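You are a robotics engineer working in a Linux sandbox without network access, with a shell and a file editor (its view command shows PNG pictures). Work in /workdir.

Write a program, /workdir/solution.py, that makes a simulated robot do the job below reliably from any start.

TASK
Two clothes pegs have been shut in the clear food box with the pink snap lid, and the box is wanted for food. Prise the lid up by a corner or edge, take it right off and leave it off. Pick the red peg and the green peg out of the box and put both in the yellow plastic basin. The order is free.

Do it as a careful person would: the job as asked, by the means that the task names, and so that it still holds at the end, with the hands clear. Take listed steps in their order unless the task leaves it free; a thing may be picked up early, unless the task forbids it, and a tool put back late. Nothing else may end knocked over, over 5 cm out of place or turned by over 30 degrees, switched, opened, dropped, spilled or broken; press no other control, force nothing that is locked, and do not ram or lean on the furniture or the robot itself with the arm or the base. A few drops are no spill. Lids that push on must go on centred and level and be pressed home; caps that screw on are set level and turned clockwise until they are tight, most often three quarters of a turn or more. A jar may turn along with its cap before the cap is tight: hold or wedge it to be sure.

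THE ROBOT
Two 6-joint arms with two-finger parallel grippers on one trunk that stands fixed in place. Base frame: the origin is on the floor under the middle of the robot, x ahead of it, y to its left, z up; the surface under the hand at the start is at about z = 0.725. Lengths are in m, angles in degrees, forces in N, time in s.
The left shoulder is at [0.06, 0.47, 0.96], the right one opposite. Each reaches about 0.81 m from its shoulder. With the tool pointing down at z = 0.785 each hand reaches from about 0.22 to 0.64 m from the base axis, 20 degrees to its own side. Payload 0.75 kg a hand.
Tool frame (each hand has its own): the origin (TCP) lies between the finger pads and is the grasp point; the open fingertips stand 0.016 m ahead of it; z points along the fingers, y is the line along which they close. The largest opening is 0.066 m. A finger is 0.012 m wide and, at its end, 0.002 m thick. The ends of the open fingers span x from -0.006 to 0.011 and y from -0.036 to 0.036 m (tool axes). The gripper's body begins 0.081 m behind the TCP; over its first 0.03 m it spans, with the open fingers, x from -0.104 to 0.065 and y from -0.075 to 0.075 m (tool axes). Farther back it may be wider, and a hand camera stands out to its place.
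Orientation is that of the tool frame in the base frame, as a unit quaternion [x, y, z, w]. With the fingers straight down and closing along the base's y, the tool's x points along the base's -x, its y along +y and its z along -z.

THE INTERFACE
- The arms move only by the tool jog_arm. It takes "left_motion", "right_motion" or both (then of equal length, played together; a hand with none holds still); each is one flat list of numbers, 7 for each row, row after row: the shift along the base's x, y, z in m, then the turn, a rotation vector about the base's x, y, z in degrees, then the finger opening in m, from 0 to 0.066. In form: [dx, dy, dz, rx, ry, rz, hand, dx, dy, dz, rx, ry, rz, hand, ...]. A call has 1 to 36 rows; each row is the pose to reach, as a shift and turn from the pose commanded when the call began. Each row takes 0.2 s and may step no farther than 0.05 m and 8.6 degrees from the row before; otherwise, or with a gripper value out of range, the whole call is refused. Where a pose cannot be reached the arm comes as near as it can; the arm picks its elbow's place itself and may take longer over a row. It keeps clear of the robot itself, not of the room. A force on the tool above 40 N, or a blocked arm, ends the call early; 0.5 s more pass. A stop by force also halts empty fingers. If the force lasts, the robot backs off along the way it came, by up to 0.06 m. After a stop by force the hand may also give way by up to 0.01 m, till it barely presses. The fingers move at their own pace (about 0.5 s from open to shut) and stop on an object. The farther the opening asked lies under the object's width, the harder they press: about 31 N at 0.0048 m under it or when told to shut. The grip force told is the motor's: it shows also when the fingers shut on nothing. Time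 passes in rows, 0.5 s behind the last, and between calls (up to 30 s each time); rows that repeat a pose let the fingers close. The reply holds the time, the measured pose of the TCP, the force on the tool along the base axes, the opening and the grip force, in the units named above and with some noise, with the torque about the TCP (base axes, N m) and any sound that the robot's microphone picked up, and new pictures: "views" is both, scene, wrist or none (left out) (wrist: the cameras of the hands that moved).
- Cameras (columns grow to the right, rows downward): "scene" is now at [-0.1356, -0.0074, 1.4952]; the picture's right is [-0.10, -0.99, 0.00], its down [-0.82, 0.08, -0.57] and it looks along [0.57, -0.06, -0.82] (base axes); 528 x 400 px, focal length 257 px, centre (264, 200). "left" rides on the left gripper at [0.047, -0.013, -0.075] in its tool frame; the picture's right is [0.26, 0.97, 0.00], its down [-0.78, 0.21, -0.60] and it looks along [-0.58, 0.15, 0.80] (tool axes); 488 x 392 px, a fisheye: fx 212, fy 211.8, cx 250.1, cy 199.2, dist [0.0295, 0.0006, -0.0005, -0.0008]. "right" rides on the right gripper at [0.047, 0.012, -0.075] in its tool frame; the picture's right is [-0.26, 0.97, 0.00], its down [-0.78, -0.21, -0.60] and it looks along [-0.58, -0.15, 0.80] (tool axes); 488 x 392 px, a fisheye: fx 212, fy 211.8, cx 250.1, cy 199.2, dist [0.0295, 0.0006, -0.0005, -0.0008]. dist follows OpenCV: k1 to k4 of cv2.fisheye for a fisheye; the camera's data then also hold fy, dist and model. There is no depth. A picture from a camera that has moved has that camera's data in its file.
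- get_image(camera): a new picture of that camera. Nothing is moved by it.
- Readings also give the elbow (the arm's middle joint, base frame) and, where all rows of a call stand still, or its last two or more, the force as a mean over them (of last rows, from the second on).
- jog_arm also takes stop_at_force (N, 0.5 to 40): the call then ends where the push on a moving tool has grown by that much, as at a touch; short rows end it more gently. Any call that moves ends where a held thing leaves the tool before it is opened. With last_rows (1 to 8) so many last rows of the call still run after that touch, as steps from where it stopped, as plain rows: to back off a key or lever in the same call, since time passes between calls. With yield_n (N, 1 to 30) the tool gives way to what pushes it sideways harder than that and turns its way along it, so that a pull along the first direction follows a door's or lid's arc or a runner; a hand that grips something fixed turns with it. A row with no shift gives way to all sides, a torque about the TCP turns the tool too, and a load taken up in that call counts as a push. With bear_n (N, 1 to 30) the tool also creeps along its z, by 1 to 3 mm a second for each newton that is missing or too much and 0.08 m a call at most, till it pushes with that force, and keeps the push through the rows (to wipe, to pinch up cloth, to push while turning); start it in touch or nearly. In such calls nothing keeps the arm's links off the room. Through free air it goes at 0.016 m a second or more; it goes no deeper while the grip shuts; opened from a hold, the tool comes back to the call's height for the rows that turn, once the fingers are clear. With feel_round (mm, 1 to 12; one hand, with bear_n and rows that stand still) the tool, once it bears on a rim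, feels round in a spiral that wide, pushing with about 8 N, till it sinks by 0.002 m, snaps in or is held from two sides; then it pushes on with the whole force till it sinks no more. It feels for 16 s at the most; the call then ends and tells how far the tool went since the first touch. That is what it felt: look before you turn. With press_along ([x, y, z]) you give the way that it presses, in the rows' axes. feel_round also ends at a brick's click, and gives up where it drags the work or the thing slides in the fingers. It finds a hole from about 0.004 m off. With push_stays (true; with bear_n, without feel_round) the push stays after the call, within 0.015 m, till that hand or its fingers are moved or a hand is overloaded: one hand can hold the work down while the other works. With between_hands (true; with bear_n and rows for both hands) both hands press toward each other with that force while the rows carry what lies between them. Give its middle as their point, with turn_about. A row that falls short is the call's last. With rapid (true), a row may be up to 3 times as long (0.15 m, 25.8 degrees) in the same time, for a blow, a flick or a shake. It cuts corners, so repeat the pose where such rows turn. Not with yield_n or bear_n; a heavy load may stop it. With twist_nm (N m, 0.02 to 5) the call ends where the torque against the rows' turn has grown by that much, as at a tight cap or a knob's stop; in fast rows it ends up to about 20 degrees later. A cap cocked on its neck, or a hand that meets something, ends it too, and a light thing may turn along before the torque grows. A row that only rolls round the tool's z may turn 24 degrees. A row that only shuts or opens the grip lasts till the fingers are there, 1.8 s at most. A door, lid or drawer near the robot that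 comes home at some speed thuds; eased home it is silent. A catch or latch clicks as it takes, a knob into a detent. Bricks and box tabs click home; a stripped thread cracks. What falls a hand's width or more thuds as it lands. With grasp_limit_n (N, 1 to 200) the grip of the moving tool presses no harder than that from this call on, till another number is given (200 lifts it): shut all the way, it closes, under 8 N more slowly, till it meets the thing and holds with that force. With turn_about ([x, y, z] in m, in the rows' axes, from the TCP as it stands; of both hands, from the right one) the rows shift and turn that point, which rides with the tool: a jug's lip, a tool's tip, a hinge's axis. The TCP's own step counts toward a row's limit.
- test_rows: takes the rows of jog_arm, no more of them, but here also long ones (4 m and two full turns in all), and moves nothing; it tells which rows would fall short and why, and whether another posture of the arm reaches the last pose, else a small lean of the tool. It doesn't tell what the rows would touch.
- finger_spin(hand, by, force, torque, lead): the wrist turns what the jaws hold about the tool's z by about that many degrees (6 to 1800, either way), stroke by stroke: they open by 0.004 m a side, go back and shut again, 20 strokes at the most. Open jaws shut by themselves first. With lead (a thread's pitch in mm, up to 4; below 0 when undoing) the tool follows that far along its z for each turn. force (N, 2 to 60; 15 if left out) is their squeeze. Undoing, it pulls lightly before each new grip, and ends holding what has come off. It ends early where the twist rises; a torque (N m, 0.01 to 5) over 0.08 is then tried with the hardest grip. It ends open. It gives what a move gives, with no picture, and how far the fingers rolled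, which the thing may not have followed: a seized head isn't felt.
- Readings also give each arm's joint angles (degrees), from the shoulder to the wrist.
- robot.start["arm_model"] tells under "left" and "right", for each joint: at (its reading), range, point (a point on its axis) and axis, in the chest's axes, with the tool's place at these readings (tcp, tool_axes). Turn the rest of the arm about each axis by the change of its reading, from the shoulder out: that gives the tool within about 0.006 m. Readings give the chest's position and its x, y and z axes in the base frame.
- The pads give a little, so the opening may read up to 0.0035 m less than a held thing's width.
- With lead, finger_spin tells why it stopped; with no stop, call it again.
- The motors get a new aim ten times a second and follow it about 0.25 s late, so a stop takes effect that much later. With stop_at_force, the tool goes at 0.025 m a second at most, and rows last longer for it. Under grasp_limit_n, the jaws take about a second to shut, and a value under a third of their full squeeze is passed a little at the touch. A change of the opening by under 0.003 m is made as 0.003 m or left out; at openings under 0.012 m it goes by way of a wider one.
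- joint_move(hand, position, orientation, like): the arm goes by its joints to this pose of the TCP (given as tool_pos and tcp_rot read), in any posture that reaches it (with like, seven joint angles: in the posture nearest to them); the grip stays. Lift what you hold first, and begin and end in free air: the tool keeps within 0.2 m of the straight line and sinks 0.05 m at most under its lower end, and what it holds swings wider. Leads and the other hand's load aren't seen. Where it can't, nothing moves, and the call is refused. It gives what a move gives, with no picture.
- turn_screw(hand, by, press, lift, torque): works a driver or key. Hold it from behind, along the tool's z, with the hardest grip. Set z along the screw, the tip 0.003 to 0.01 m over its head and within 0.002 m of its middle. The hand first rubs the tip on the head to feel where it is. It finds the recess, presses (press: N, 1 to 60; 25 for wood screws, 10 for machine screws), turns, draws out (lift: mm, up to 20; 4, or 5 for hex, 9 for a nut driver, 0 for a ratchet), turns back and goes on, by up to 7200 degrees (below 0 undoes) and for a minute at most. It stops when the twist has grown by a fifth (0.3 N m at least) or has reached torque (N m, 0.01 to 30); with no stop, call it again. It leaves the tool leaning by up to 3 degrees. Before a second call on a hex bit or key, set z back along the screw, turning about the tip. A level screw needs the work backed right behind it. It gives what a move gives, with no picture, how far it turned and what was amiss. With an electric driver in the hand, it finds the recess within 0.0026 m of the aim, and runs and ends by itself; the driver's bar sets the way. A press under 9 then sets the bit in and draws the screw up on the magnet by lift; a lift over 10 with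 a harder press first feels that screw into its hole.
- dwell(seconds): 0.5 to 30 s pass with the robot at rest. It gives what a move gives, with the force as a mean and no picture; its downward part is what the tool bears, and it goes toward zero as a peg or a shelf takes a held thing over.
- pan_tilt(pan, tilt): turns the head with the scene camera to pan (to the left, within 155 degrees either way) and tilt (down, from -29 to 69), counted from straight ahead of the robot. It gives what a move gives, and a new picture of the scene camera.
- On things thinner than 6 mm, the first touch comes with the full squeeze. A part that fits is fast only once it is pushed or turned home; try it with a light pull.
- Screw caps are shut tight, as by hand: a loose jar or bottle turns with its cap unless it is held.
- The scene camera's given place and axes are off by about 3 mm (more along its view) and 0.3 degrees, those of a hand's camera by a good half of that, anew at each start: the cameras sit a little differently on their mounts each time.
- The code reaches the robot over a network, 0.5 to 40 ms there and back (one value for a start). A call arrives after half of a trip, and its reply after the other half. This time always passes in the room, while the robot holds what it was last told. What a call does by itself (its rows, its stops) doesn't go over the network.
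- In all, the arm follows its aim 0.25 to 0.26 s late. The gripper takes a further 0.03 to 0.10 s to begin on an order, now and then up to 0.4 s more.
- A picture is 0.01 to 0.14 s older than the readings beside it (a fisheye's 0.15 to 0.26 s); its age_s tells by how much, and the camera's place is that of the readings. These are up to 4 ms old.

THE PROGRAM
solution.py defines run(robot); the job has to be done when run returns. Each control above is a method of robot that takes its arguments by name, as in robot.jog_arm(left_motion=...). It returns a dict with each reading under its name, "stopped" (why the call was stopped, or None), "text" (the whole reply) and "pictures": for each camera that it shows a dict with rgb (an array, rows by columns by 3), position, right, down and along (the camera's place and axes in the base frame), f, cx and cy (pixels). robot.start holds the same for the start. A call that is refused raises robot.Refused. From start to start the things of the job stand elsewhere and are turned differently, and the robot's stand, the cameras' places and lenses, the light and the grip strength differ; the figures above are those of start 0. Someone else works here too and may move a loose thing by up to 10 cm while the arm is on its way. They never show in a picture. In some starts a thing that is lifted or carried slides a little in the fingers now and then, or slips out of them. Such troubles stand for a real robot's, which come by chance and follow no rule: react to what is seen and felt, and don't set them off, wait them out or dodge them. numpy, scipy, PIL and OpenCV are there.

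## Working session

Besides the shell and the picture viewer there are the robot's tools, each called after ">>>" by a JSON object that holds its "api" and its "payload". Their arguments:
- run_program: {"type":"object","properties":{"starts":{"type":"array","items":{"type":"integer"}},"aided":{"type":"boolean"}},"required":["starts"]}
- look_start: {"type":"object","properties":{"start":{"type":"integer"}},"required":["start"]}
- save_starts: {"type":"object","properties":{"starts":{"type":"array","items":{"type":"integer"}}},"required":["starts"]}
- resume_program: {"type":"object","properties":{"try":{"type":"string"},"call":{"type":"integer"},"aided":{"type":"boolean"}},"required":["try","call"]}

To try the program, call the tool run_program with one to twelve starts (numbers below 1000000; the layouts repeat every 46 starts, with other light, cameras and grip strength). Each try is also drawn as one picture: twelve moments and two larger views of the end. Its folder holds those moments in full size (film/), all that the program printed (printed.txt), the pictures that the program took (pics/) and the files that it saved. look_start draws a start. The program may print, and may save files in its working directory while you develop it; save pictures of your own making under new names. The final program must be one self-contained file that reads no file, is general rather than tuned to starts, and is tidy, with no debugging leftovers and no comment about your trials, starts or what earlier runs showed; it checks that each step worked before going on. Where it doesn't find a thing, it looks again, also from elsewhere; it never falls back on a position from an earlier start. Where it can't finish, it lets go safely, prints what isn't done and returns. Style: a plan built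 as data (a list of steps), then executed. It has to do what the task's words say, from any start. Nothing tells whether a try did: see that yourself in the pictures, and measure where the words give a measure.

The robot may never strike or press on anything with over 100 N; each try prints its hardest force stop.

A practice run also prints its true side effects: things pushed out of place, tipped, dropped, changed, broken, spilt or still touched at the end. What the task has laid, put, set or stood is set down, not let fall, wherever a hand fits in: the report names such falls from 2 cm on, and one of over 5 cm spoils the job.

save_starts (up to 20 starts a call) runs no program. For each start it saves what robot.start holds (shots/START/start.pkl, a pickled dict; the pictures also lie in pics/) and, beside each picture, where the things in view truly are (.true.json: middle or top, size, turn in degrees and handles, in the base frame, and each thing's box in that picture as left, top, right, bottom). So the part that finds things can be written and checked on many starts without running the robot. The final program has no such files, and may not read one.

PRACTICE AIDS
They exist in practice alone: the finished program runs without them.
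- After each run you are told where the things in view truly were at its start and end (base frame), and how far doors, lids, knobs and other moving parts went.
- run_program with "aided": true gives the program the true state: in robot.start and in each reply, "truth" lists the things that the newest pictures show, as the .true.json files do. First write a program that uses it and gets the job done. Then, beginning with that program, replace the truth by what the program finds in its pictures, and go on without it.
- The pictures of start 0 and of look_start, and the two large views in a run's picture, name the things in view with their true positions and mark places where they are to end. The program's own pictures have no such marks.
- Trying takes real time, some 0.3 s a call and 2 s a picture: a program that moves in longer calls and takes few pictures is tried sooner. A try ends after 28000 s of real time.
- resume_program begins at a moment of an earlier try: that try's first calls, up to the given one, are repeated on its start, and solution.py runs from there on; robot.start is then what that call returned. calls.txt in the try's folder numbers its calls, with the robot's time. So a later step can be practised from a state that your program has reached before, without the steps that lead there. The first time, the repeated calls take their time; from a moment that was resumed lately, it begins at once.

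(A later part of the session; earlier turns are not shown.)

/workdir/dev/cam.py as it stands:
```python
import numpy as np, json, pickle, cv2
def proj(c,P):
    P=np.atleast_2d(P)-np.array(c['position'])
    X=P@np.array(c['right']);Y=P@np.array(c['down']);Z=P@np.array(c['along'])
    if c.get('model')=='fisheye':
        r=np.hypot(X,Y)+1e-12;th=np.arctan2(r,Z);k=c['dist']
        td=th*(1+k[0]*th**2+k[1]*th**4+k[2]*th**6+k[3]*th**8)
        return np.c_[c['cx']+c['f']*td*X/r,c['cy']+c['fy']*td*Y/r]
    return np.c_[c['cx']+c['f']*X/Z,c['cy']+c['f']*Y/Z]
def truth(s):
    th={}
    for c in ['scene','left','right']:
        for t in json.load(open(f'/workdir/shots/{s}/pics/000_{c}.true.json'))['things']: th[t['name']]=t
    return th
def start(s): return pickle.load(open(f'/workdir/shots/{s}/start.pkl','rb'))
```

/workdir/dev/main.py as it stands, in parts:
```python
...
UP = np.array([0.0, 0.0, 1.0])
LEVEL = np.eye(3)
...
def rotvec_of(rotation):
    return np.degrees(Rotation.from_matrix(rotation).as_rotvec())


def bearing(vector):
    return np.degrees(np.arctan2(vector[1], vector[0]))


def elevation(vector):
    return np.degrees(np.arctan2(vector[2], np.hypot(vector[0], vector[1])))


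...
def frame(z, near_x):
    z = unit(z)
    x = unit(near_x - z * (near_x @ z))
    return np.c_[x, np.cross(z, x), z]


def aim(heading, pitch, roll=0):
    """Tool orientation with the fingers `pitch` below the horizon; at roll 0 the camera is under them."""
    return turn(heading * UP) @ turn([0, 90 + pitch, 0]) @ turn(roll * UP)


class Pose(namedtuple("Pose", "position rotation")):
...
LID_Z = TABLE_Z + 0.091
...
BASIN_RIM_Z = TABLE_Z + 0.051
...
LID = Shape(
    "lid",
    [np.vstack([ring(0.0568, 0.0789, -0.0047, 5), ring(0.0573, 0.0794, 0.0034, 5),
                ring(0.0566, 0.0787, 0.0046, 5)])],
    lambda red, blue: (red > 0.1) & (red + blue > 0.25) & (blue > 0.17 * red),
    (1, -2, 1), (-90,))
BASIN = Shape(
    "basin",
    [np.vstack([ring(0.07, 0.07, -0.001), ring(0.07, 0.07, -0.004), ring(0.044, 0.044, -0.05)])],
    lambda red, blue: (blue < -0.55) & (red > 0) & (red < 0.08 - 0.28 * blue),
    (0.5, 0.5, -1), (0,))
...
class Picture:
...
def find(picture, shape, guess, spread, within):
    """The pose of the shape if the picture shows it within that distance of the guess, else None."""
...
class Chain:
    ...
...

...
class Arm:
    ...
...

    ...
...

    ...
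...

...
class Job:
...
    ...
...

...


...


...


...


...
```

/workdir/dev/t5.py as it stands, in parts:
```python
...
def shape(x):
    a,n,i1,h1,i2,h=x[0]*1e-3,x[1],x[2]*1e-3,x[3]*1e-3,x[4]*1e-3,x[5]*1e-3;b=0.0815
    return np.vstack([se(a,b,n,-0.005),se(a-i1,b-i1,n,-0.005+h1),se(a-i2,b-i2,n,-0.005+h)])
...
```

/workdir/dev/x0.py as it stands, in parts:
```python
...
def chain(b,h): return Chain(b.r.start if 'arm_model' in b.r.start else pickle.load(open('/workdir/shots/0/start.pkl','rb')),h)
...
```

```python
            seen = blob | (model & np.any(blobs, axis=0))
            match = (model & seen & shown).sum() / max(((model | seen) & shown).sum(), 1)
            if match > best_match and np.linalg.norm(pose.position - guess.position) < within:
                best, best_match = pose, match
            if best_match > 0.9:
                return best
    return best


class TableMap:
    """How far each place within the arms' reach is from anything that is not bare table."""

    CELL = 0.005

    def __init__(self, picture, beside):
        xs, ys = np.arange(0.15, 0.9, self.CELL), np.arange(-0.7, 1.0, self.CELL)
        self.corner = np.array([xs[0], ys[0]])
        self.points = np.stack(np.broadcast_arrays(xs[:, None], ys[None], TABLE_Z), axis=-1)
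        pixels = picture.project(self.points.reshape(-1, 3)).T[::-1]
        look = np.stack([map_coordinates(layer, pixels, order=1, cval=9).reshape(len(xs), len(ys))
                         for layer in (picture.red, picture.blue, np.log(picture.brightness))], axis=-1)
        distance = np.linalg.norm(self.points[..., :2] - beside[:2], axis=-1)
        around = (distance > 0.17) & (distance < 0.26) & (self.points[..., 0] > beside[0] - 0.1)
        odd = look - np.median(look[around], axis=0)
        bare = (np.abs(odd[..., :2]) < [0.07, 0.1]).all(axis=-1) & (odd[..., 2] > -0.3) & (odd[..., 2] < 0.5)
        labels = cv2.connectedComponents(cv2.morphologyEx(bare.astype(np.uint8), cv2.MORPH_OPEN, disc(1)))[1]
        table = labels == np.bincount(labels[around & bare]).argmax()
        self.room = distance_transform_edt(np.pad(table, 1))[1:-1, 1:-1] * self.CELL

    def room_at(self, points):
        cells = (np.atleast_2d(points)[:, :2] - self.corner) / self.CELL
        return map_coordinates(self.room, cells.T, order=1)


# ---------------------------------------------------------------------- arms

TIP = np.array([0.003, 0.0, 0.016])  # midway between the fingertips, in the tool frame
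CLEAR_Z = LID_Z + 0.13  # at this height a hand in any orientation clears the things of the job


class Chain:
    """Joint model of one arm: turret, shoulder, elbow and a roll-pitch-roll wrist."""

    JOINTS = [0, 1, 3, 4, 5, 6]
    STIFFNESS = np.array([170, 150, 170, 400, 400, 400])  # N m per radian

    def __init__(self, start, side):
        model = start["arm_model"][side]
        chest = Pose(np.array(start["chest position"]), np.array(start["chest axes"]).T)
        self.zero, self.limits = (np.array(model[key])[self.JOINTS] for key in ("at", "range"))
        self.points = chest.at(np.array(model["point"])[self.JOINTS])
        self.axes = [unit(chest.rotation @ model["axis"][k]) for k in self.JOINTS]
        self.tool = Pose(chest.at(model["tcp"]), turn(rotvec_of(chest.rotation @ np.array(model["tool_axes"]).T)))
        self.shoulder, elbow, wrist = self.points[[1, 2, 4]]
        self.upper, self.fore = elbow - self.shoulder, wrist - elbow
        self.hand_length = np.linalg.norm(self.tool.position - wrist)

    def displacement(self, angles):
        moved = Pose(np.zeros(3), LEVEL)
        for angle, zero, point, axis in zip(angles, self.zero, self.points, self.axes):
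            spin = turn((angle - zero) * axis)
            moved = Pose(moved.at(point - spin @ point), moved.rotation @ spin)
        return moved

    def pose(self, angles):
        moved = self.displacement(angles)
        return Pose(moved.at(self.tool.position), moved.rotation @ self.tool.rotation)

    def posture(self, tool):
        """Joint angles for a tool pose, or None if it lies near a limit or a singularity."""
        span = tool.at([0, 0, -self.hand_length]) - self.shoulder
        length, upper, fore = (np.linalg.norm(v) for v in (span, self.upper, self.fore))
        if not 0.15 < length < upper + fore - 0.012:
            return None
        lift, dip = (np.degrees(np.arccos((a * a + length * length - b * b) / (2 * a * length)))
                     for a, b in ((upper, fore), (fore, upper)))
        arm = self.zero[:3] + [(bearing(span) - bearing(self.upper + self.fore)) * self.axes[0][2],
                               elevation(self.upper) - elevation(span) - lift,
                               lift + dip - elevation(self.upper) + elevation(self.fore)]
        straight, carried = self.pose([*arm, 0, 0, 0]).rotation, self.displacement(arm).rotation
        forearm = frame(straight[:, 2], carried @ self.axes[2])
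        wrist = forearm.T @ tool.rotation @ straight.T @ forearm
        angles = np.r_[arm, np.degrees([
            np.arctan2(wrist[0, 2], -wrist[1, 2]) * np.sign(carried @ self.axes[3] @ forearm[:, 2]),
            np.arccos(np.clip(wrist[2, 2], -1, 1)),
            np.arctan2(wrist[2, 0], wrist[2, 1]) * np.sign(self.axes[5] @ self.tool.rotation[:, 2])])]
        margin = np.minimum(angles - self.limits[:, 0], self.limits[:, 1] - angles)
        return angles if (margin > [5, 3, 5, 8, 5, 15]).all() and angles[4] > 15 else None

    def lead(self, angles, force):
        """Shift and turn by which the command must lead the soft arm to push with its fingertips."""
        now = self.pose(angles)
        levers = np.array([self.pose(angles + nudge).at(TIP) - now.at(TIP) for nudge in 0.01 * np.eye(6)])
        led = self.pose(angles + np.degrees(levers @ force / np.radians(0.01) / self.STIFFNESS))
        return led.position - now.position, rotvec_of(led.rotation @ now.rotation.T)


def tool_pose(point, rotation, tip=TIP):
    return Pose(np.asarray(point) - rotation @ tip, rotation)


def motion(shift, spin, opening, count, hold):
    shares = [k / count for k in range(1, count + 1)] + [1] * hold
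    return [float(value) for share in shares for value in (*(share * shift), *(share * spin), opening)]


class Arm:
    def __init__(self, job, side):
        self.job, self.side = job, side
        self.chain = Chain(job.robot.start, side)
        self.opening = self.read("opening")
        self.load = None
        outward = np.sign(self.chain.shoulder[1])
        self.rest = self.chain.shoulder + [0.26, 0.1 * outward, 0.03]

    def read(self, name):
        return self.job.reply[f"{self.side}_{name}"]

    @property
    def tool(self):
        return Pose(np.array(self.read("tool_pos")), Rotation.from_quat(self.read("tcp_rot")).as_matrix())

    @property
    def tip(self):
        return self.tool.at(TIP)

    @property
    def angles(self):
        return np.array(self.read("joint angles"))[Chain.JOINTS]

    def can_reach(self, *tools):
        return all(self.chain.posture(tool) is not None for tool in tools)

    def jog(self, shift=(0, 0, 0), spin=(0, 0, 0), pace=0.035, hold=0):
        shift, spin = np.array(shift, float), np.array(spin, float)
        count = int(min(33, 1 + max(np.linalg.norm(shift) / pace, np.linalg.norm(spin) / 7)))
        self.job.call("jog_arm", **{f"{self.side}_motion": motion(shift, spin, self.opening, count, hold)})

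    def reach(self, tool, tries=1, near=0.0015, **style):
        """Command what is missing to the pose, again and again: the soft joints stop short of a command."""
        for _ in range(tries):
            self.jog(tool.position - self.tool.position, rotvec_of(tool.rotation @ self.tool.rotation.T), **style)
            if np.linalg.norm(tool.at(TIP) - self.tip) < near:
                break

    def slide(self, shift, **style):
        self.reach(Pose(self.tool.position + shift, self.tool.rotation), **style)

    def sink(self, tool, overrun=0.012):
        """Lower the hand over a pose until it touches down; tells how far above the pose it stopped."""
        while self.tip[2] > tool.at(TIP)[2] - overrun:
            before = self.tip[2]
            self.reach(Pose(tool.position + (before - 0.005 - tool.at(TIP)[2]) * UP, tool.rotation))
            if before - self.tip[2] < 0.0015:
                break
        return self.tip[2] - tool.at(TIP)[2]

    def overhead(self, tool):
        """A pose at the clear height over this one, drawn in as far as the arm's length asks."""
        inward = unit((self.chain.shoulder - tool.position) * [1, 1, 0])
        raised = tool.position + max(0, CLEAR_Z - tool.position[2]) * UP
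        poses = [Pose(raised + draw * inward, tool.rotation) for draw in np.arange(0, 0.13, 0.02)]
        return next((pose for pose in poses if self.can_reach(pose)), poses[0])

    def travel(self, tool):
        """Go to a pose in free air by way of the clear height."""
        if self.tool.position[2] < CLEAR_Z - 0.03:
            self.reach(self.overhead(self.tool))
        high = self.overhead(tool)
        posture = self.chain.posture(high)
        if posture is None:
            raise Setback(f"the {self.side} arm does not reach there")
        self.job.call("joint_move", hand=self.side, position=high.position.tolist(),
                      orientation=Rotation.from_matrix(high.rotation).as_quat().tolist(),
                      like=np.insert(posture, 2, 0).tolist())
        self.reach(tool, tries=2, near=0.008)

    def park(self):
        if apart(self.tool.position, self.rest) > 0.05:
            self.travel(Pose(self.rest, aim(0, 90)))

    def grip(self, opening):
        self.opening = opening
        self.jog(hold=3)

    def holds(self, least, most):
        return self.opening == 0 and least < self.read("opening") < most

    def upright(self, point, headings, most_lean):
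        """The most upright orientation with one of these headings in which the fingertips reach a point."""
        across = unit(np.cross(point - self.chain.shoulder, UP))
        for lean in range(0, most_lean + 1, 3):
            for heading in headings:
                rotation = turn(lean * across) @ aim(heading, 90)
                if self.can_reach(*(tool_pose(point + rise * UP - back * rotation[:, 2], rotation)
                                    for rise, back in ((-0.02, 0), (0.02, 0.1)))):
                    return rotation
        return None

    def look(self):
        self.jog(hold=1)
        picture = self.job.picture("get_image", self.side, camera=self.side)
        picture.hide_fingers(self.tool, self.read("opening"))
        return picture


# ----------------------------------------------------------------------- job

HEAD_VIEWS = [(8, 52), (-20, 48), (30, 48), (0, 64)]  # pan and tilt
HEAD_SPREAD = (30, 30, 4, 3, 3, 15)  # how far off a guess may be, in millimetres and degrees
HAND_SPREAD = (30, 30, 30, 6, 6, 10)
CLOSE_SPREAD = (8, 8, 8, 2, 2, 4)
PEG_SPREAD = (30, 30, 30, 1.5, 1.5, 30)


class Job:
    """The robot, its last readings and what is known of the things."""

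    def __init__(self, robot):
        self.robot, self.reply = robot, robot.start
        self.gains = {name: white_balance(data["rgb"]) for name, data in robot.start["pictures"].items()}
        self.arms = self.left, self.right = Arm(self, "left"), Arm(self, "right")
        self.sounds = []
        self.box = self.lid = self.basin = self.table = None
        self.lid_state = "shut"
        self.squeeze = 18
        self.pegs = {}

    def call(self, control, **arguments):
        try:
            self.reply = getattr(self.robot, control)(**arguments)
        except self.robot.Refused as refusal:
            raise Setback(f"{control} was refused: {refusal}") from None
        self.sounds.append(str(self.reply.get("heard", "")))
        if self.reply["stopped"]:
            raise Setback(self.reply["stopped"])

    def heard(self, sound):
        return any(sound in heard for heard in self.sounds)

    def picture(self, control, name, **arguments):
        return Picture(getattr(self.robot, control)(**arguments)["pictures"][name], self.gains[name])

    def head_views(self):
        for arm in self.arms:
            arm.park()
        for pan, tilt in HEAD_VIEWS:
            yield self.picture("pan_tilt", "scene", pan=pan, tilt=tilt)


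def survey(job):
    """Find the lid, the basin and the bare table with the head camera."""
    middle = np.array([0.5, 0.0, 0.0])
    lid = basin = None
    for picture in job.head_views():
        basin = basin or find(picture, BASIN, Pose(middle + BASIN_RIM_Z * UP, LEVEL), HEAD_SPREAD, 0.6)
        if lid is None and job.lid_state != "off":
            lid = find(picture, LID, Pose(middle + LID_Z * UP, LEVEL), HEAD_SPREAD, 0.6)
            job.box = job.lid = lid.levelled() if lid else job.box
        if basin and (lid or job.lid_state == "off"):
            job.basin, job.table = basin, TableMap(picture, job.box.position)
            return
    raise Setback("the box and the basin are not both in sight")


# ------------------------------------------------------------------- the lid
# Places are given in the lid's frame, whose y axis runs along the box toward the left hand.

PRISE = aim(-64, 18, 225)  # the fingers part along the end wall, one of them up under the lid's rim
PRISE_TIP = np.array([0.0086, 0.0, 0.016])
PRISE_VIEW = (-0.01, 0.13, 0.07)
PRISE_PATH = [(0, 0.10, 0.005), (0, 0.09, -0.015), (0, 0.0755, -0.016)]
BLOCK_TIP = np.array([-0.001, 0.0, 0.016])
BLOCK_PATH = [(-0.02, -0.12, 0.09), (-0.01, -0.11, 0.035), (0, -0.09, -0.026), (0, -0.074, -0.027)]
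PINCH = aim(-90, 10, 270)
PINCH_PATH = [(0, 0.10, 0.004), (0, 0.072, 0.004)]
LAY_PATH = [(0.06, 22), (0.04, 30), (0.022, 38), (0.012, 44)]  # height of the fingertips, pitch


def see_lid(arm, expected, spread, within):
    lid = find(arm.look(), LID, expected, spread, within)
    if lid is None:
        raise Setback(f"the {arm.side} hand does not see the lid where it was")
    return lid


def prise_pose(lid, place):
    return tool_pose(lid.at(place), lid.rotation @ PRISE, PRISE_TIP)


def block_rotation(arm, lid):
    """An orientation in which the shut hand can back the far end wall of the box, or None."""
    radial = bearing(lid.at(BLOCK_PATH[-1]) - arm.chain.shoulder)
    for pitch in (40, 37, 34):
        for swing in (30, 20, 10, 0):
            rotation = aim(radial + swing, pitch)
            path = [*BLOCK_PATH, np.add(BLOCK_PATH[-1], (0, 0.01, 0))]
            if arm.can_reach(*(tool_pose(lid.at(place), rotation, BLOCK_TIP) for place in path)):
                return rotation
    return None


def touch_end_wall(arm, lid):
    """Bring the prising fingertips to the end wall just under the lid; tells where the lid then is."""
    for place in PRISE_PATH:
        lid = see_lid(arm, lid, HAND_SPREAD, 0.02)
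        arm.reach(prise_pose(lid, place), tries=4, pace=0.012)
    return see_lid(arm, lid, HAND_SPREAD, 0.02)


def leave_end_wall(arm, lid):
    arm.slide(0.03 * lid.rotation[:, 1], tries=2, near=0.008)
    arm.reach(prise_pose(lid, PRISE_VIEW), tries=2, near=0.008)


def nudge_box(job):
    """Push the box toward the right hand if that cannot get to it."""
    left, along = job.left, job.lid.rotation[:, 1]
    for distance in np.arange(0, 0.15, 0.004):
        if block_rotation(job.right, Pose(job.lid.position - distance * along, job.lid.rotation)) is not None:
            break
    else:
        raise Setback("the box is out of the right hand's reach")
    if distance == 0:
        return
    left.opening = 0.008
    left.travel(prise_pose(job.lid, PRISE_VIEW))
    first = lid = touch_end_wall(left, see_lid(left, job.lid, HAND_SPREAD, 0.05))
    for _ in range(20):
        missing = distance - (first.position - lid.position) @ along
        if missing < 0.002:
            break
        steer = np.clip(0.001 * (lid.heading - first.heading), -0.015, 0.015)
        left.reach(prise_pose(lid, np.add(PRISE_PATH[-1], (steer, -min(missing, 0.012), 0))), tries=2, pace=0.004)
        lid = see_lid(left, lid, HAND_SPREAD, 0.03)
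    leave_end_wall(left, lid)
    survey(job)


def prise_lid(job):
    """Clamp the box endwise between the hands and spread the left fingers under the lid's rim."""
    left, right = job.arms
    if job.lid_state != "shut":
        return
    nudge_box(job)
    block = block_rotation(right, job.lid)
    if block is None:
        raise Setback("the box is out of the right hand's reach")
    left.opening, right.opening = 0.008, 0
    left.travel(prise_pose(job.lid, PRISE_VIEW))
    right.travel(tool_pose(job.lid.at(BLOCK_PATH[0]), block, BLOCK_TIP))
    lid, far_view = (see_lid(arm, job.lid, HAND_SPREAD, 0.05) for arm in job.arms)
    right.reach(tool_pose(far_view.at(BLOCK_PATH[1]), block, BLOCK_TIP), tries=2, near=0.005)
    far_view = see_lid(right, far_view, CLOSE_SPREAD, 0.02)
    for place in BLOCK_PATH[2:]:
        right.reach(tool_pose(far_view.at(place), block, BLOCK_TIP), tries=3, near=0.002, pace=0.015)
    lid = touch_end_wall(left, lid)

    push = job.squeeze * unit(lid.rotation[:, 1] * [1, 1, 0])
    leads = [arm.chain.lead(arm.angles, force) for arm, force in ((left, -push), (right, push))]

    def lead_both(sign):
        job.call("jog_arm", **{f"{arm.side}_motion": motion(sign * shift, sign * spin, arm.opening, 4, 0)
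                               for arm, (shift, spin) in zip(job.arms, leads)})

    job.sounds.clear()
    lead_both(1)
    left.grip(0.04)
    lead_both(-1)
    right.slide(-0.02 * far_view.rotation[:, 1], tries=2, near=0.008)
    leave_end_wall(left, lid)
    right.park()
    if not job.heard("pop"):
        job.squeeze = min(job.squeeze + 4, 26)
        raise Setback("the lid did not pop")
    job.lid, job.lid_state = lid, "loose"


def lay_poses(place):
    """Tool poses that lay a lid, held by its end, down on the table at a level pose."""
    return [tool_pose(place.at([0, 0.07, height]), place.rotation @ aim(-90, pitch, 270))
            for height, pitch in LAY_PATH]


def lid_place(job):
    """The nearest stretch of bare table that has room for the lid and the hand behind it."""
    footprint = np.vstack([ring(0.058, 0.08, 0, 5), [(0, y, 0) for y in np.arange(-0.06, 0.17, 0.02)]])
    places = [Pose(np.array([job.box.position[0] + x, job.box.position[1] + y, TABLE_Z]), turn(heading * UP))
              for x in np.arange(-0.14, 0.15, 0.02) for y in np.arange(0.16, 0.45, 0.02) for heading in (0, 25)]

    def cost(place):
        room = min(job.table.room_at(place.at(footprint)).min(), 0.03)
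        return apart(place.position, job.box.position) + 0.002 * place.heading - 10 * room

    for place in sorted(places, key=cost):
        if job.left.can_reach(*lay_poses(place)):
            return place
    raise Setback("there is no place for the lid")


def lay_lid(job, place):
    """Set the lid's far end on the table, then ease the grip and tip the hand out from under it."""
    left = job.left
    first, *rest = lay_poses(place)
    left.reach(Pose(first.position + max(0.05, left.tip[2] - first.at(TIP)[2]) * UP, first.rotation), pace=0.025)
    left.reach(first, tries=3, near=0.003, pace=0.012)
    left.grip(0.016)
    left.load = None
    for pose in rest:
        left.reach(pose, pace=0.006)
    left.grip(0.026)
    left.slide(0.03 * place.rotation[:, 1] + 0.006 * UP, pace=0.008)


def remove_lid(job):
    """Pinch the loosened lid by its end, lift it off and lay it on the table."""
    left = job.left
    prise_lid(job)
    if job.lid_state == "off":
        return
    place = lid_place(job)
    view = prise_pose(job.lid, PRISE_VIEW)
    if np.linalg.norm(left.tip - view.at(TIP)) > 0.03:
        left.travel(view)
    lid = see_lid(left, job.lid, HAND_SPREAD, 0.05)
    job.box = lid.levelled()
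    left.opening = 0.032
    job.sounds.clear()
    for spot, pace in zip(PINCH_PATH, (0.02, 0.006)):
        left.reach(tool_pose(lid.at(spot), lid.rotation @ PINCH), tries=4, near=0.002, pace=pace)
    left.grip(0)
    if job.heard("click") or not left.holds(0.004, 0.016):
        job.lid_state = "shut" if job.heard("click") else "loose"
        left.grip(0.032)
        raise Setback("the fingers did not get the loose lid")
    left.load = "lid"
    left.slide(0.06 * UP, tries=2, near=0.01, pace=0.01)
    job.lid_state = "off"
    lay_lid(job, Pose(place.position + (lid.position[2] - LID_Z) * UP, place.rotation))


# ------------------------------------------------------------------ the pegs

PEG_OPENING = 0.024
EASY_LEAN, MOST_LEAN = 15, 39


def near_headings(heading):
    return [heading + change for change in (0, 30, -30, 60, -60, 90, -90)]


def hover(tool, height):
    return Pose(tool.at([0, 0, -height]), tool.rotation)


def peg_guess(job, colour):
    floor = job.box.position + (BOX_FLOOR_Z - LID_Z + PEG_HEIGHT / 2) * UP
    return job.pegs.get(colour, Pose(floor, job.box.rotation))


def search_peg(job, colour):
    """Look for a peg's colour with the head camera and note the patch nearest to where it last was."""
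    last = peg_guess(job, colour).position
    for picture in job.head_views():
        found = [blob_poses(picture, PEGS[colour], blob, TABLE_Z + 0.025)[0]
                 for blob in picture.blobs(PEGS[colour], least=3)]
        found = [peg for peg in found if apart(peg.position, last) < 0.45]
        if found:
            job.pegs[colour] = min(found, key=lambda peg: apart(peg.position, last))
            return
    raise Setback(f"the {colour} peg is not in sight")


def basin_floor(basin):
    return basin.at([0, 0, -BASIN_DEPTH])


def serves(arm, point):
    return arm.upright(point, near_headings(0), EASY_LEAN) is not None


def arm_for(job, peg):
    """An arm that gets to both peg and basin with ease, or else the one nearer to the peg."""
    arms = sorted(job.arms, key=lambda arm: apart(arm.chain.shoulder, peg.position))
    return next((arm for arm in arms if serves(arm, peg.position) and serves(arm, basin_floor(job.basin))), arms[0])


def grasp_pose(arm, peg, other):
    """Fingers across the peg between its spring and its nose, where they best clear the other peg."""
    def clearance(offset):
        if other is None:
            return 0
        fingers = peg.at([(offset + x, y, 0) for x in (-0.009, 0, 0.009) for y in (-0.014, 0.014)])
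        limbs = other.at([(x, side * (0.005 - min(x, 0) / 5), 0)
                          for x in np.linspace(-0.031, 0.031, 21) for side in (-1, 1)])
        return min(0.008, min(apart(finger, limb) for finger in fingers for limb in limbs))

    offset = max((0.006, 0.009, 0.012, 0.016), key=clearance)
    point = peg.levelled().at([offset, 0, -PEG_HEIGHT / 2])
    headings = sorted((peg.heading, peg.heading + 180), key=lambda h: -aim(h, 90)[:, 0] @ arm.tool.rotation[:, 0])
    rotation = arm.upright(point, headings, MOST_LEAN)
    if rotation is None:
        raise Setback(f"the {arm.side} hand does not reach the peg")
    return tool_pose(point, rotation)


def pick_peg(job, arm, colour):
    peg = peg_guess(job, colour)
    other_colour, = set(PEGS) - {colour}
    rotation = arm.upright(peg.position, near_headings((peg.heading + 90) % 180 - 90), MOST_LEAN)
    if rotation is None:
        raise Setback(f"the {arm.side} hand does not reach the peg")
    arm.opening = PEG_OPENING
    arm.travel(hover(tool_pose(peg.position, rotation), 0.11))
    other = None
    for height, within in ((0.08, 0.2), (0.028, 0.02), (0.016, 0.012)):
        picture = arm.look()
        peg = find(picture, PEGS[colour], peg, PEG_SPREAD, within)
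        if peg is None:
            job.lost = colour
            raise Setback(f"the {arm.side} hand does not see the {colour} peg where it was")
        job.pegs[colour] = peg
        other = find(picture, PEGS[other_colour], other or peg, PEG_SPREAD, 0.07) or other
        grasp = grasp_pose(arm, peg, other)
        arm.reach(hover(grasp, height), tries=2 if height > 0.05 else 5, near=0.0015, pace=0.015)
    if other:
        job.pegs[other_colour] = other
    short = arm.sink(grasp)
    arm.grip(0)
    if not arm.holds(0.004, 0.018):
        arm.grip(PEG_OPENING)
        raise Setback(f"the fingers did not get the {colour} peg")
    arm.load = colour
    floor = arm.tip[2]
    arm.reach(hover(arm.tool, 0.085), tries=2, near=0.01, pace=0.015)
    return floor


def release(arm, tool):
    """Lower what the hand holds until it touches down at about this pose, let go and draw back."""
    arm.reach(hover(tool, 0.022), tries=3, near=0.003, pace=0.015)
    arm.sink(tool, overrun=0.025)
    arm.grip(0.021)
    arm.load = None
    touched = arm.tip
    arm.reach(hover(arm.tool, 0.02), pace=0.008)
    arm.reach(hover(arm.tool, 0.09), tries=2, near=0.015)
    return Pose(touched + PEG_HEIGHT / 2 * UP, turn((bearing(-tool.rotation[:, 0])) * UP))


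def carry(arm, point, height):
    """Take the held peg over a point at a safe height; returns the pose for setting it down there."""
    rotation = arm.upright(point, near_headings(bearing(-arm.tool.rotation[:, 0])), MOST_LEAN + 9)
    if rotation is None:
        raise Setback(f"the {arm.side} hand does not reach the place for the peg")
    above = hover(tool_pose(point, rotation), height)
    safe = max(above.position[2], arm.tool.position[2], LID_Z + 0.04)
    if arm.tool.position[2] < safe - 0.02:
        arm.slide((safe - arm.tool.position[2]) * UP)
    arm.reach(Pose(np.r_[above.position[:2], safe], rotation), tries=2, near=0.01, pace=0.025)
    return tool_pose(point, rotation)


def put_on_table(job, arm):
    """Lay the held peg on bare table where both hands reach it."""
    points = job.table.points[::2, ::2].reshape(-1, 3)
    stretch = np.max([np.linalg.norm((points - other.chain.shoulder)[:, :2], axis=1) for other in job.arms], axis=0)
    crowding = np.maximum(0.06 - job.table.room_at(points), 0)
    crowding += np.maximum(0.2 - np.linalg.norm((points - job.box.position)[:, :2], axis=1), 0)
    spot = points[np.argmin(np.maximum(stretch, 0.56) + 0.05 * stretch + 5 * crowding)]
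    colour = arm.load
    job.pegs[colour] = release(arm, carry(arm, spot + 0.01 * UP, 0.1))


def in_basin(peg, basin):
    return peg is not None and apart(peg.position, basin_floor(basin)) < 0.045


def put_in_basin(job, arm):
    colour = arm.load
    basin = job.basin
    for _ in range(3):
        tool = carry(arm, basin_floor(basin), 0.14)
        aimed, basin = basin, find(arm.look(), BASIN, basin, HAND_SPREAD, 0.2)
        if basin is None:
            raise Setback(f"the {arm.side} hand does not see the basin")
        job.basin = basin
        if apart(aimed.position, basin.position) < 0.03:
            break
    side = 0.012 if colour == "green" else -0.012
    offset = side * tool.rotation[:, 1] * [1, 1, 0] - 0.008 * tool.rotation[:, 0] * [1, 1, 0]
    arm.reach(hover(tool_pose(basin_floor(basin) + offset, tool.rotation), 0.07), tries=2, near=0.005, pace=0.02)
    basin = find(arm.look(), BASIN, basin, CLOSE_SPREAD, 0.02)
    if basin is None:
        raise Setback("the basin is not where it was")
    job.pegs[colour] = release(arm, tool_pose(basin_floor(basin) + offset, tool.rotation))
    picture = arm.look()
    peg = find(picture, PEGS[colour], job.pegs[colour], PEG_SPREAD, 0.1)
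    if not in_basin(peg, find(picture, BASIN, basin, HAND_SPREAD, 0.15) or basin):
        raise Setback(f"the {colour} peg is not seen in the basin")


def move_peg(job, colour):
    """Take a peg to the basin, handing it on by way of the table if one arm cannot do it all."""
    for _ in range(3):
        arm = next((arm for arm in job.arms if arm.load == colour), None)
        if arm is None:
            arm = arm_for(job, peg_guess(job, colour))
            for idle in job.arms:
                if idle is not arm:
                    idle.park()
            pick_peg(job, arm, colour)
        nearest = min(job.arms, key=lambda arm: apart(arm.chain.shoulder, job.basin.position))
        if arm is nearest or serves(arm, basin_floor(job.basin)):
            put_in_basin(job, arm)
            return
        put_on_table(job, arm)
    raise Setback(f"the {colour} peg did not get to the basin")


# ------------------------------------------------------------------ the plan

def clear_hands(job):
    for arm in job.arms:
        arm.park()


def regroup(job):
    """After a setback: draw the hands back the way they came and take a fresh look."""
    for arm in job.arms:
        if arm.load and not arm.holds(0.003, 0.02):
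            arm.load = None
        if arm.tip[2] < LID_Z + 0.03:
            arm.reach(hover(arm.tool, 0.05), tries=2, near=0.015, pace=0.015)
    survey(job)
    if getattr(job, "lost", None):
        colour, job.lost = job.lost, None
        search_peg(job, colour)


Step = namedtuple("Step", "title action arguments tries")

PLAN = [
    Step("find the box and the basin", survey, (), 2),
    Step("prise the lid up", prise_lid, (), 6),
    Step("take the lid off", remove_lid, (), 5),
    Step("put the green peg in the basin", move_peg, ("green",), 6),
    Step("put the red peg in the basin", move_peg, ("red",), 6),
    Step("clear the hands", clear_hands, (), 2),
]


def carry_out(job, step):
    for attempt in range(step.tries):
        try:
            if attempt:
                regroup(job)
            step.action(job, *step.arguments)
            return True
        except Setback as setback:
            print(f"{step.title}: {setback}")
    return False


def run(robot):
    job = Job(robot)
    for index, step in enumerate(PLAN):
        if not carry_out(job, step):
            print("Not done:", "; ".join(step.title for step in PLAN[index:]))
            return
    print("Done: the lid is off and both pegs are in the basin.")
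```

```text
New file created successfully at /workdir/dev/main.py
```

```bash
cd /workdir; cat > dev/t15.py <<'E'
import sys,time,numpy as np,cv2
sys.path.insert(0,'dev')
from main import *
from cam import truth,start
np.set_printoptions(precision=3,suppress=True,linewidth=200)
def aim0(az,pitch,roll=0):
    a,p=np.radians([az,pitch])
    z=np.array([np.cos(a)*np.cos(p),np.sin(a)*np.cos(p),-np.sin(p)])
    x=np.array([-np.cos(a)*np.sin(p),-np.sin(a)*np.sin(p),-np.cos(p)])
    return frame(z,x)@Rotation.from_euler('z',roll,degrees=True).as_matrix()
print(np.abs(aim0(-64,18,225)-aim(-64,18,225)).max())
class R:
    Refused=RuntimeError
ims=[]
for s in range(46):
    r=R(); r.start=start(s); T=truth(s); job=Job(r)
    if s<2:
        for a in job.arms: print(a.chain.posture(a.tool),a.angles)
    pic=Picture(r.start['pictures']['scene'],job.gains['scene']); m=np.array([0.5,0,0]); t=time.time()
    lid=find(pic,LID,Pose(m+LID_Z*UP,LEVEL),HEAD_SPREAD,0.6); basin=find(pic,BASIN,Pose(m+BASIN_RIM_Z*UP,LEVEL),HEAD_SPREAD,0.6)
    t=time.time()-t
    tl=Pose(np.array(T['lid']['centre']),LEVEL); tb=Pose(np.r_[T['plastic basin']['centre'][:2],BASIN_RIM_Z],LEVEL)
    job.box=job.lid=tl; job.basin=tb; job.table=TableMap(pic,tl.position)
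    for d in np.arange(0,0.15,0.004):
        b=block_rotation(job.right,Pose(tl.position-d*np.array([0,1,0]),LEVEL))
        if b is not None: break
    pl=lid_place(job)
    peg=peg_guess(job,'red'); arm=arm_for(job,peg)
    print(s,None if lid is None else ((lid.position-tl.position)*1000).round(0),None if lid is None else round(lid.heading),None if basin is None else ((basin.position-tb.position)*1000).round(0),round(t,1),'nudge',d,'block',round(bearing(b[:,2])),round(elevation(b[:,2])),'lid',(pl.position-tl.position)[:2],round(pl.heading),arm.side,serves(arm,basin_floor(tb)),serves(job.right,basin_floor(tb)))
    im=np.clip(job.table.room*3000,0,255).astype(np.uint8); im[job.table.room>0]|=60
    ims.append(im[::-1,::-1])
M=np.vstack([np.hstack([np.pad(i,2,constant_values=255) for i in ims[k:k+5]]) for k in range(0,45,5)])
cv2.imwrite('dev/o.png',M)
E
python3 dev/t15.py
```

```text
1.1102230246251565e-16
[44.137 22.659 79.417  0.073 78.535 43.949] [44.2 22.7 79.3  0.  78.6 44. ]
[41.001  9.565 89.87  -0.035 81.09  40.865] [41.   9.6 89.8  0.  81.2 40.8]
0 [-1. -1.  2.] 0 [-5.  1.  4.] 0.2 nudge 0.0 block 77 -40 lid [0.   0.26] 0 right True True
[34.872 13.604 94.404 -0.051 72.772 34.732] [34.9 13.6 94.4  0.  72.8 34.7]
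[52.181 18.304 70.93   0.011 91.555 52.129] [52.3 18.3 70.9  0.  91.5 52.2]
1 [ 2. -9.  1.] 1 [-4. -8.  4.] 0.2 nudge 0.0 block 85 -40 lid [-0.06  0.24] 0 left False True
2 [1. 1. 1.] 1 [-3.  4.  3.] 0.2 nudge 0.0 block 86 -40 lid [-0.02  0.26] 0 left False True
3 [ 3. -2.  2.] 1 [-1. -0.  2.] 0.2 nudge 0.0 block 76 -40 lid [-0.12  0.22] 0 left False True
4 [-6.  3.  0.] 1 [-11.   9.   1.] 0.2 nudge 0.0 block 84 -40 lid [-0.02  0.26] 0 right True True
5 [-1. -4.  2.] 0 [-5.  4.  2.] 0.2 nudge 0.0 block 70 -40 lid [-0.14  0.2 ] 0 left False True
6 [-1.  2.  1.] 0 [-7.  5.  1.] 0.2 nudge 0.0 block 86 -40 lid [-0.04  0.26] 0 left False True
7 [1. 2. 1.] 0 [-0.  3.  3.] 0.2 nudge 0.0 block 89 -40 lid [0.   0.28] 0 left False True
8 [-6. -1.  2.] 1 [-17.  -1.  -3.] 0.3 nudge 0.032 block 73 -37 lid [-0.04  0.26] 0 left True True
9 [-2. -7.  1.] 0 [-6. -2.  0.] 0.2 nudge 0.0 block 82 -40 lid [0.   0.26] 0 left False True
10 [-5. -2.  2.] 0 [-8.  1.  3.] 0.2 nudge 0.0 block 77 -40 lid [-0.12  0.22] 0 left False True
11 [6. 4. 2.] 1 [ 0. -2.  2.] 0.2 nudge 0.0 block 82 -40 lid [-0.04  0.26] 0 left False True
12 [-12.  -1.   1.] 0 [-16.   1.   4.] 0.2 nudge 0.0 block 82 -40 lid [-0.04  0.26] 0 left True True
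13 [1. 1. 0.] 0 [-6.  0.  1.] 0.2 nudge 0.0 block 81 -40 lid [-0.08  0.24] 0 right True True
14 [-5.  1.  1.] 0 None 0.3 nudge 0.0 block 78 -40 lid [-0.12  0.22] 0 left False True
15 [ 3. -8.  1.] 1 [-1. -8.  1.] 0.2 nudge 0.0 block 84 -40 lid [0.   0.26] 0 left False True
16 [-1. -1.  2.] 0 None 0.1 nudge 0.0 block 88 -40 lid [-0.02  0.26] 0 left False True
17 [-12.  -5.   2.] 1 None 0.4 nudge 0.0 block 69 -40 lid [-0.12  0.22] 0 left False True
18 [-2. -2.  2.] 1 [-5.  3.  2.] 0.3 nudge 0.0 block 75 -40 lid [-0.14  0.2 ] 0 left False True
19 [ 1. -0.  2.] 1 [-5.  4.  2.] 0.2 nudge 0.0 block 91 -40 lid [0.   0.28] 0 left False True
20 [ 1. -7.  2.] 1 [ -2. -12.   1.] 0.2 nudge 0.0 block 78 -40 lid [-0.1   0.22] 0 left False True
21 [-0.  2.  3.] 0 [-6.  0.  2.] 0.3 nudge 0.0 block 81 -40 lid [-0.1   0.24] 0 left False True
22 [-5. -2.  2.] 1 None 0.4 nudge 0.0 block 80 -40 lid [-0.12  0.22] 0 left False True
23 [-5.  5.  3.] 1 None 0.3 nudge 0.0 block 64 -40 lid [-0.1   0.24] 0 left False False
24 [2. 5. 2.] 1 [-4.  4. -0.] 0.3 nudge 0.0 block 88 -40 lid [-0.04  0.26] 0 left False True
25 [ 2. -2.  1.] 1 [-2. -0.  2.] 0.2 nudge 0.0 block 81 -40 lid [0.   0.26] 0 right True True
26 [4. 2. 2.] 1 [-1.  1.  1.] 0.2 nudge 0.0 block 81 -40 lid [0.   0.26] 0 left False True
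27 [3. 3. 2.] 1 [-2. -3.  2.] 0.2 nudge 0.0 block 90 -40 lid [-0.04  0.26] 0 left False True
28 [1. 0. 1.] 1 [-3.  5.  2.] 0.2 nudge 0.004 block 68 -37 lid [-0.04  0.26] 0 left False True
29 [ 4. -1.  2.] 1 [-1.  0.  3.] 0.2 nudge 0.0 block 79 -40 lid [-0.08  0.24] 0 left False True
30 [ 5. -7.  2.] 1 [ -1. -10.   4.] 0.2 nudge 0.0 block 84 -40 lid [0.   0.26] 0 right True True
31 [3. 4. 3.] 2 [-1.  7.  4.] 0.2 nudge 0.0 block 68 -40 lid [0.   0.28] 0 left False True
32 [-4.  1.  1.] 0 [-9.  3.  4.] 0.3 nudge 0.0 block 91 -40 lid [-0.04  0.26] 0 left False True
33 [-1.  3.  1.] 1 None 0.2 nudge 0.0 block 80 -40 lid [-0.12  0.22] 0 left False False
34 [-0.  1.  1.] 1 [-6. -3.  3.] 0.2 nudge 0.076 block 72 -40 lid [-0.04  0.26] 0 left True True
35 [-2. -6.  1.] 0 [-5. -4.  3.] 0.2 nudge 0.0 block 79 -40 lid [-0.14  0.2 ] 0 left False True
36 [-3. -6.  1.] 0 None 0.4 nudge 0.076 block 73 -37 lid [-0.02  0.26] 0 left True True
37 [-0. -1.  1.] 0 [-5.  2.  3.] 0.2 nudge 0.0 block 81 -40 lid [-0.12  0.22] 0 left False True
38 [-1. -5.  1.] 1 None 0.4 nudge 0.02 block 72 -40 lid [0.   0.26] 0 left False False
39 [-3.  3.  2.] 1 None 0.3 nudge 0.0 block 85 -40 lid [-0.04  0.26] 0 left False True
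40 [5. 2. 1.] 0 [-1.  3.  3.] 0.2 nudge 0.0 block 78 -40 lid [-0.08  0.24] 0 left False True
41 [-4. -8.  1.] 0 [-9. -7.  3.] 0.2 nudge 0.0 block 79 -40 lid [-0.14  0.2 ] 0 left False True
42 [ 1. -0.  2.] 1 [-7. -1.  2.] 0.1 nudge 0.0 block 85 -40 lid [-0.04  0.26] 0 left False True
43 [-1. -5.  2.] 0 None 0.1 nudge 0.0 block 75 -40 lid [-0.14  0.2 ] 0 left False False
44 [-6.  2.  1.] 0 [-13.   7.   2.] 0.2 nudge 0.0 block 84 -40 lid [0.02 0.26] 0 right True True
45 [-3. -4.  1.] 0 [-6. -0.  2.] 0.2 nudge 0.0 block 68 -37 lid [0.   0.26] 0 left True True
```

View /workdir/dev/o.png

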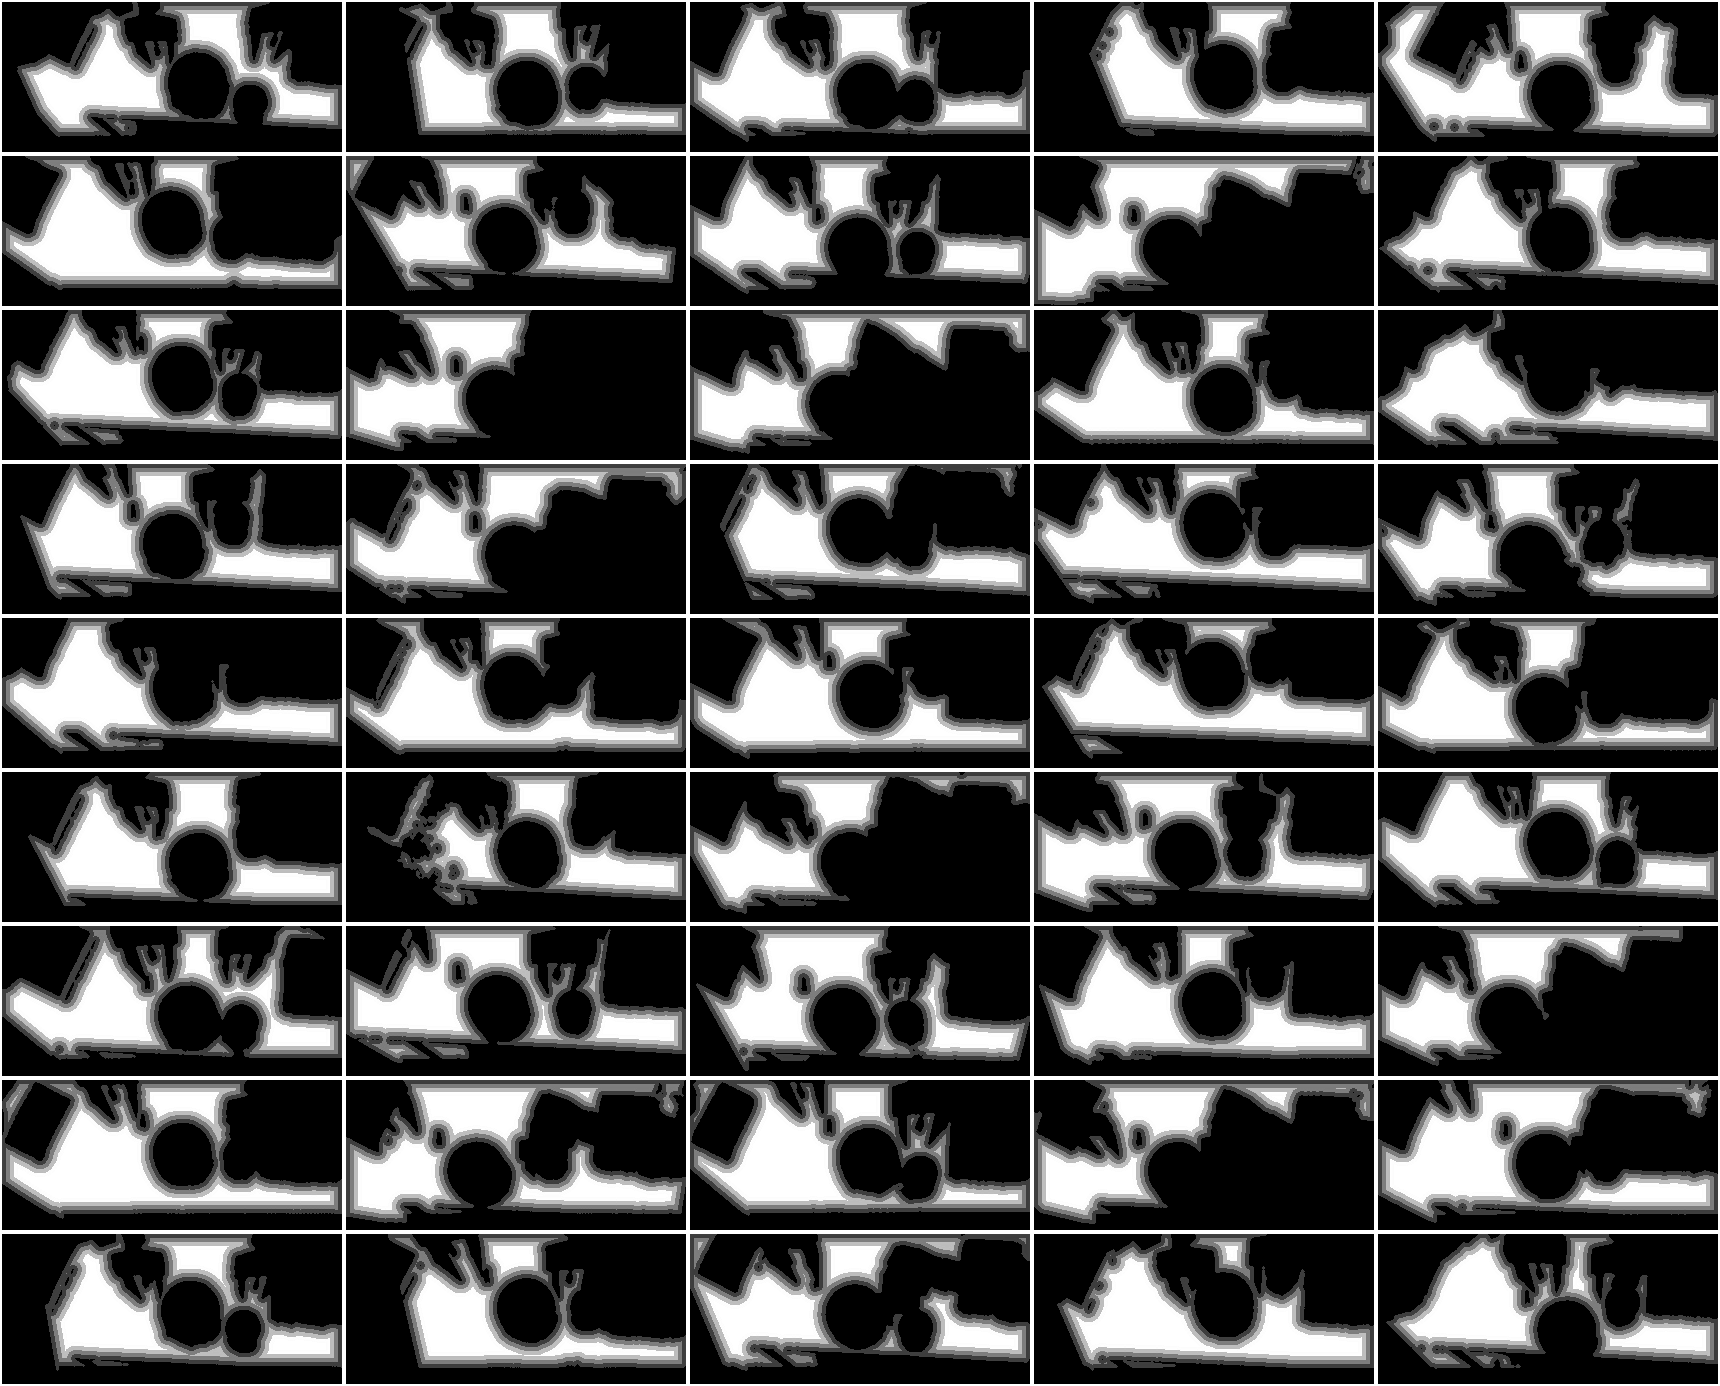

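```bash
cd /workdir; python3 - <<'E'
import re
s=open('dev/main.py').read()
s=s.replace("""        table = labels == np.bincount(labels[around & bare]).argmax()
""","""        table = bare & (np.bincount(labels[around], minlength=labels.max() + 1) > 30)[labels]
""")
s=s.replace("path = [*BLOCK_PATH, np.add(BLOCK_PATH[-1], (0, 0.01, 0))]","path = [*BLOCK_PATH, np.add(BLOCK_PATH[-1], (0, 0.004, 0))]")
s=s.replace("(margin > [5, 3, 5, 8, 5, 15])","(margin > [5, 2, 5, 8, 5, 15])")
s=s.replace("""    if distance == 0:
        return
    left.opening = 0.008""","""    if distance == 0:
        return
    distance += 0.005
    job.nudged += distance
    left.opening = 0.008""")
s=s.replace("""        self.squeeze = 18
""","""        self.squeeze = 18
        self.nudged = 0
""")
s=s.replace("""    left.load = "lid"
    left.slide(0.06""","""    left.load = "lid"
    if job.nudged > 0.015:
        back, job.nudged = (job.nudged - 0.005) * job.box.rotation[:, 1], 0
        left.slide(back, tries=2, near=0.005, pace=0.006)
        job.box = Pose(job.box.position + back, job.box.rotation)
    place = lid_place(job)
    left.slide(0.06""")
s=s.replace("""    place = lid_place(job)
    view = prise_pose""","""    view = prise_pose""")
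open('dev/main.py','w').write(s)
E
cat > dev/wrap.py <<'E'


# ---- development logging
import pickle as _pickle, time as _time
np.set_printoptions(precision=3, suppress=True, linewidth=220)
_find, _call, _picture = find, Job.call, Job.picture
_state = dict(n=0, truth=None)
def _mm(v): return (np.asarray(v) * 1000).round().astype(int).tolist()
def find(picture, shape, guess, spread, within):
    t = _time.process_time(); pose = _find(picture, shape, guess, spread, within)
    _pickle.dump(dict(n=picture.n, shape=shape.name, guess=tuple(guess), spread=spread, within=within, pose=pose and tuple(pose)), open('finds.pkl', 'ab'))
    print(f"   FIND #{picture.n} {shape.name}", pose and (_mm(pose.position), rotvec_of(pose.rotation).round(1).tolist(), 'moved', _mm(pose.position - guess.position)), round(_time.process_time() - t, 1))
    return pose
def _log_call(self, control, **a):
    try: _call(self, control, **a)
    finally:
        R = self.reply
        for side in ([a['hand']] if 'hand' in a else [k[:-7] for k in a if k.endswith('_motion')]):
            arm = self.left if side == 'left' else self.right
            m = a.get(side + '_motion')
            import inspect
            who = [f.function for f in inspect.stack()[2:7] if f.function not in ('jog', 'reach', 'carry_out', 'run', '<genexpr>')][:2]
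            print(f"[{R['clock']}] {'<'.join(who)} {side[0]}", 'JM' if m is None else _mm(m[-7:-4]), '->', _mm(arm.tip), 'F', np.round(arm.read('wrist_force')).astype(int).tolist(), arm.read('opening'), 'q', arm.angles.round().astype(int).tolist() if m is None else '', R.get('heard') or '', R['stopped'] or '')
def _log_picture(self, control, name, **a):
    r = getattr(self.robot, control)(**a); p = Picture(r['pictures'][name], self.gains[name]); _state['n'] += 1; p.n = _state['n']
    side = name if name != 'scene' else 'left'
    _pickle.dump(dict(pic=r['pictures'][name], gains=self.gains[name], name=name, read={k: v for k, v in self.reply.items() if k not in ('pictures', 'text')}, truth=r.get('truth')), open(f'p{p.n:02d}.pkl', 'wb'))
    T = r.get('truth') or []
    print(f"  PIC #{p.n} {name}", ' | '.join(f"{t['name'].split()[-1]} {_mm(t['centre'])} {t.get('yaw'):.0f} {t.get('tilt')}" for t in T if t['name'] in ('lid', 'food box', 'plastic basin', 'clothes peg')))
    return p
Job.call, Job.picture = _log_call, _log_picture
E
cat > dev/mk2.sh <<'E'
cd /workdir; cat dev/main.py dev/wrap.py > solution.py
E
sh dev/mk2.sh; python3 dev/t15.py | awk '{print}' | grep -v "nudge 0.0 " | cut -c1-150
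```

```text
1.1102230246251565e-16
[44.137 22.659 79.417  0.073 78.535 43.949] [44.2 22.7 79.3  0.  78.6 44. ]
[41.001  9.565 89.87  -0.035 81.09  40.865] [41.   9.6 89.8  0.  81.2 40.8]
[34.872 13.604 94.404 -0.051 72.772 34.732] [34.9 13.6 94.4  0.  72.8 34.7]
[52.181 18.304 70.93   0.011 91.555 52.129] [52.3 18.3 70.9  0.  91.5 52.2]
8 [-6. -1.  2.] 1 [-17.  -1.  -3.] 0.3 nudge 0.024 block 63 -40 lid [-0.04  0.26] 0 left True True
34 [-0.  1.  1.] 1 [-6. -3.  3.] 0.1 nudge 0.06 block 63 -40 lid [-0.04  0.26] 0 left True True
36 [-3. -6.  1.] 0 None 0.4 nudge 0.064 block 73 -37 lid [-0.02  0.26] 0 left True True
38 [-1. -5.  1.] 1 None 0.4 nudge 0.004 block 63 -40 lid [0.   0.26] 0 left False False
```

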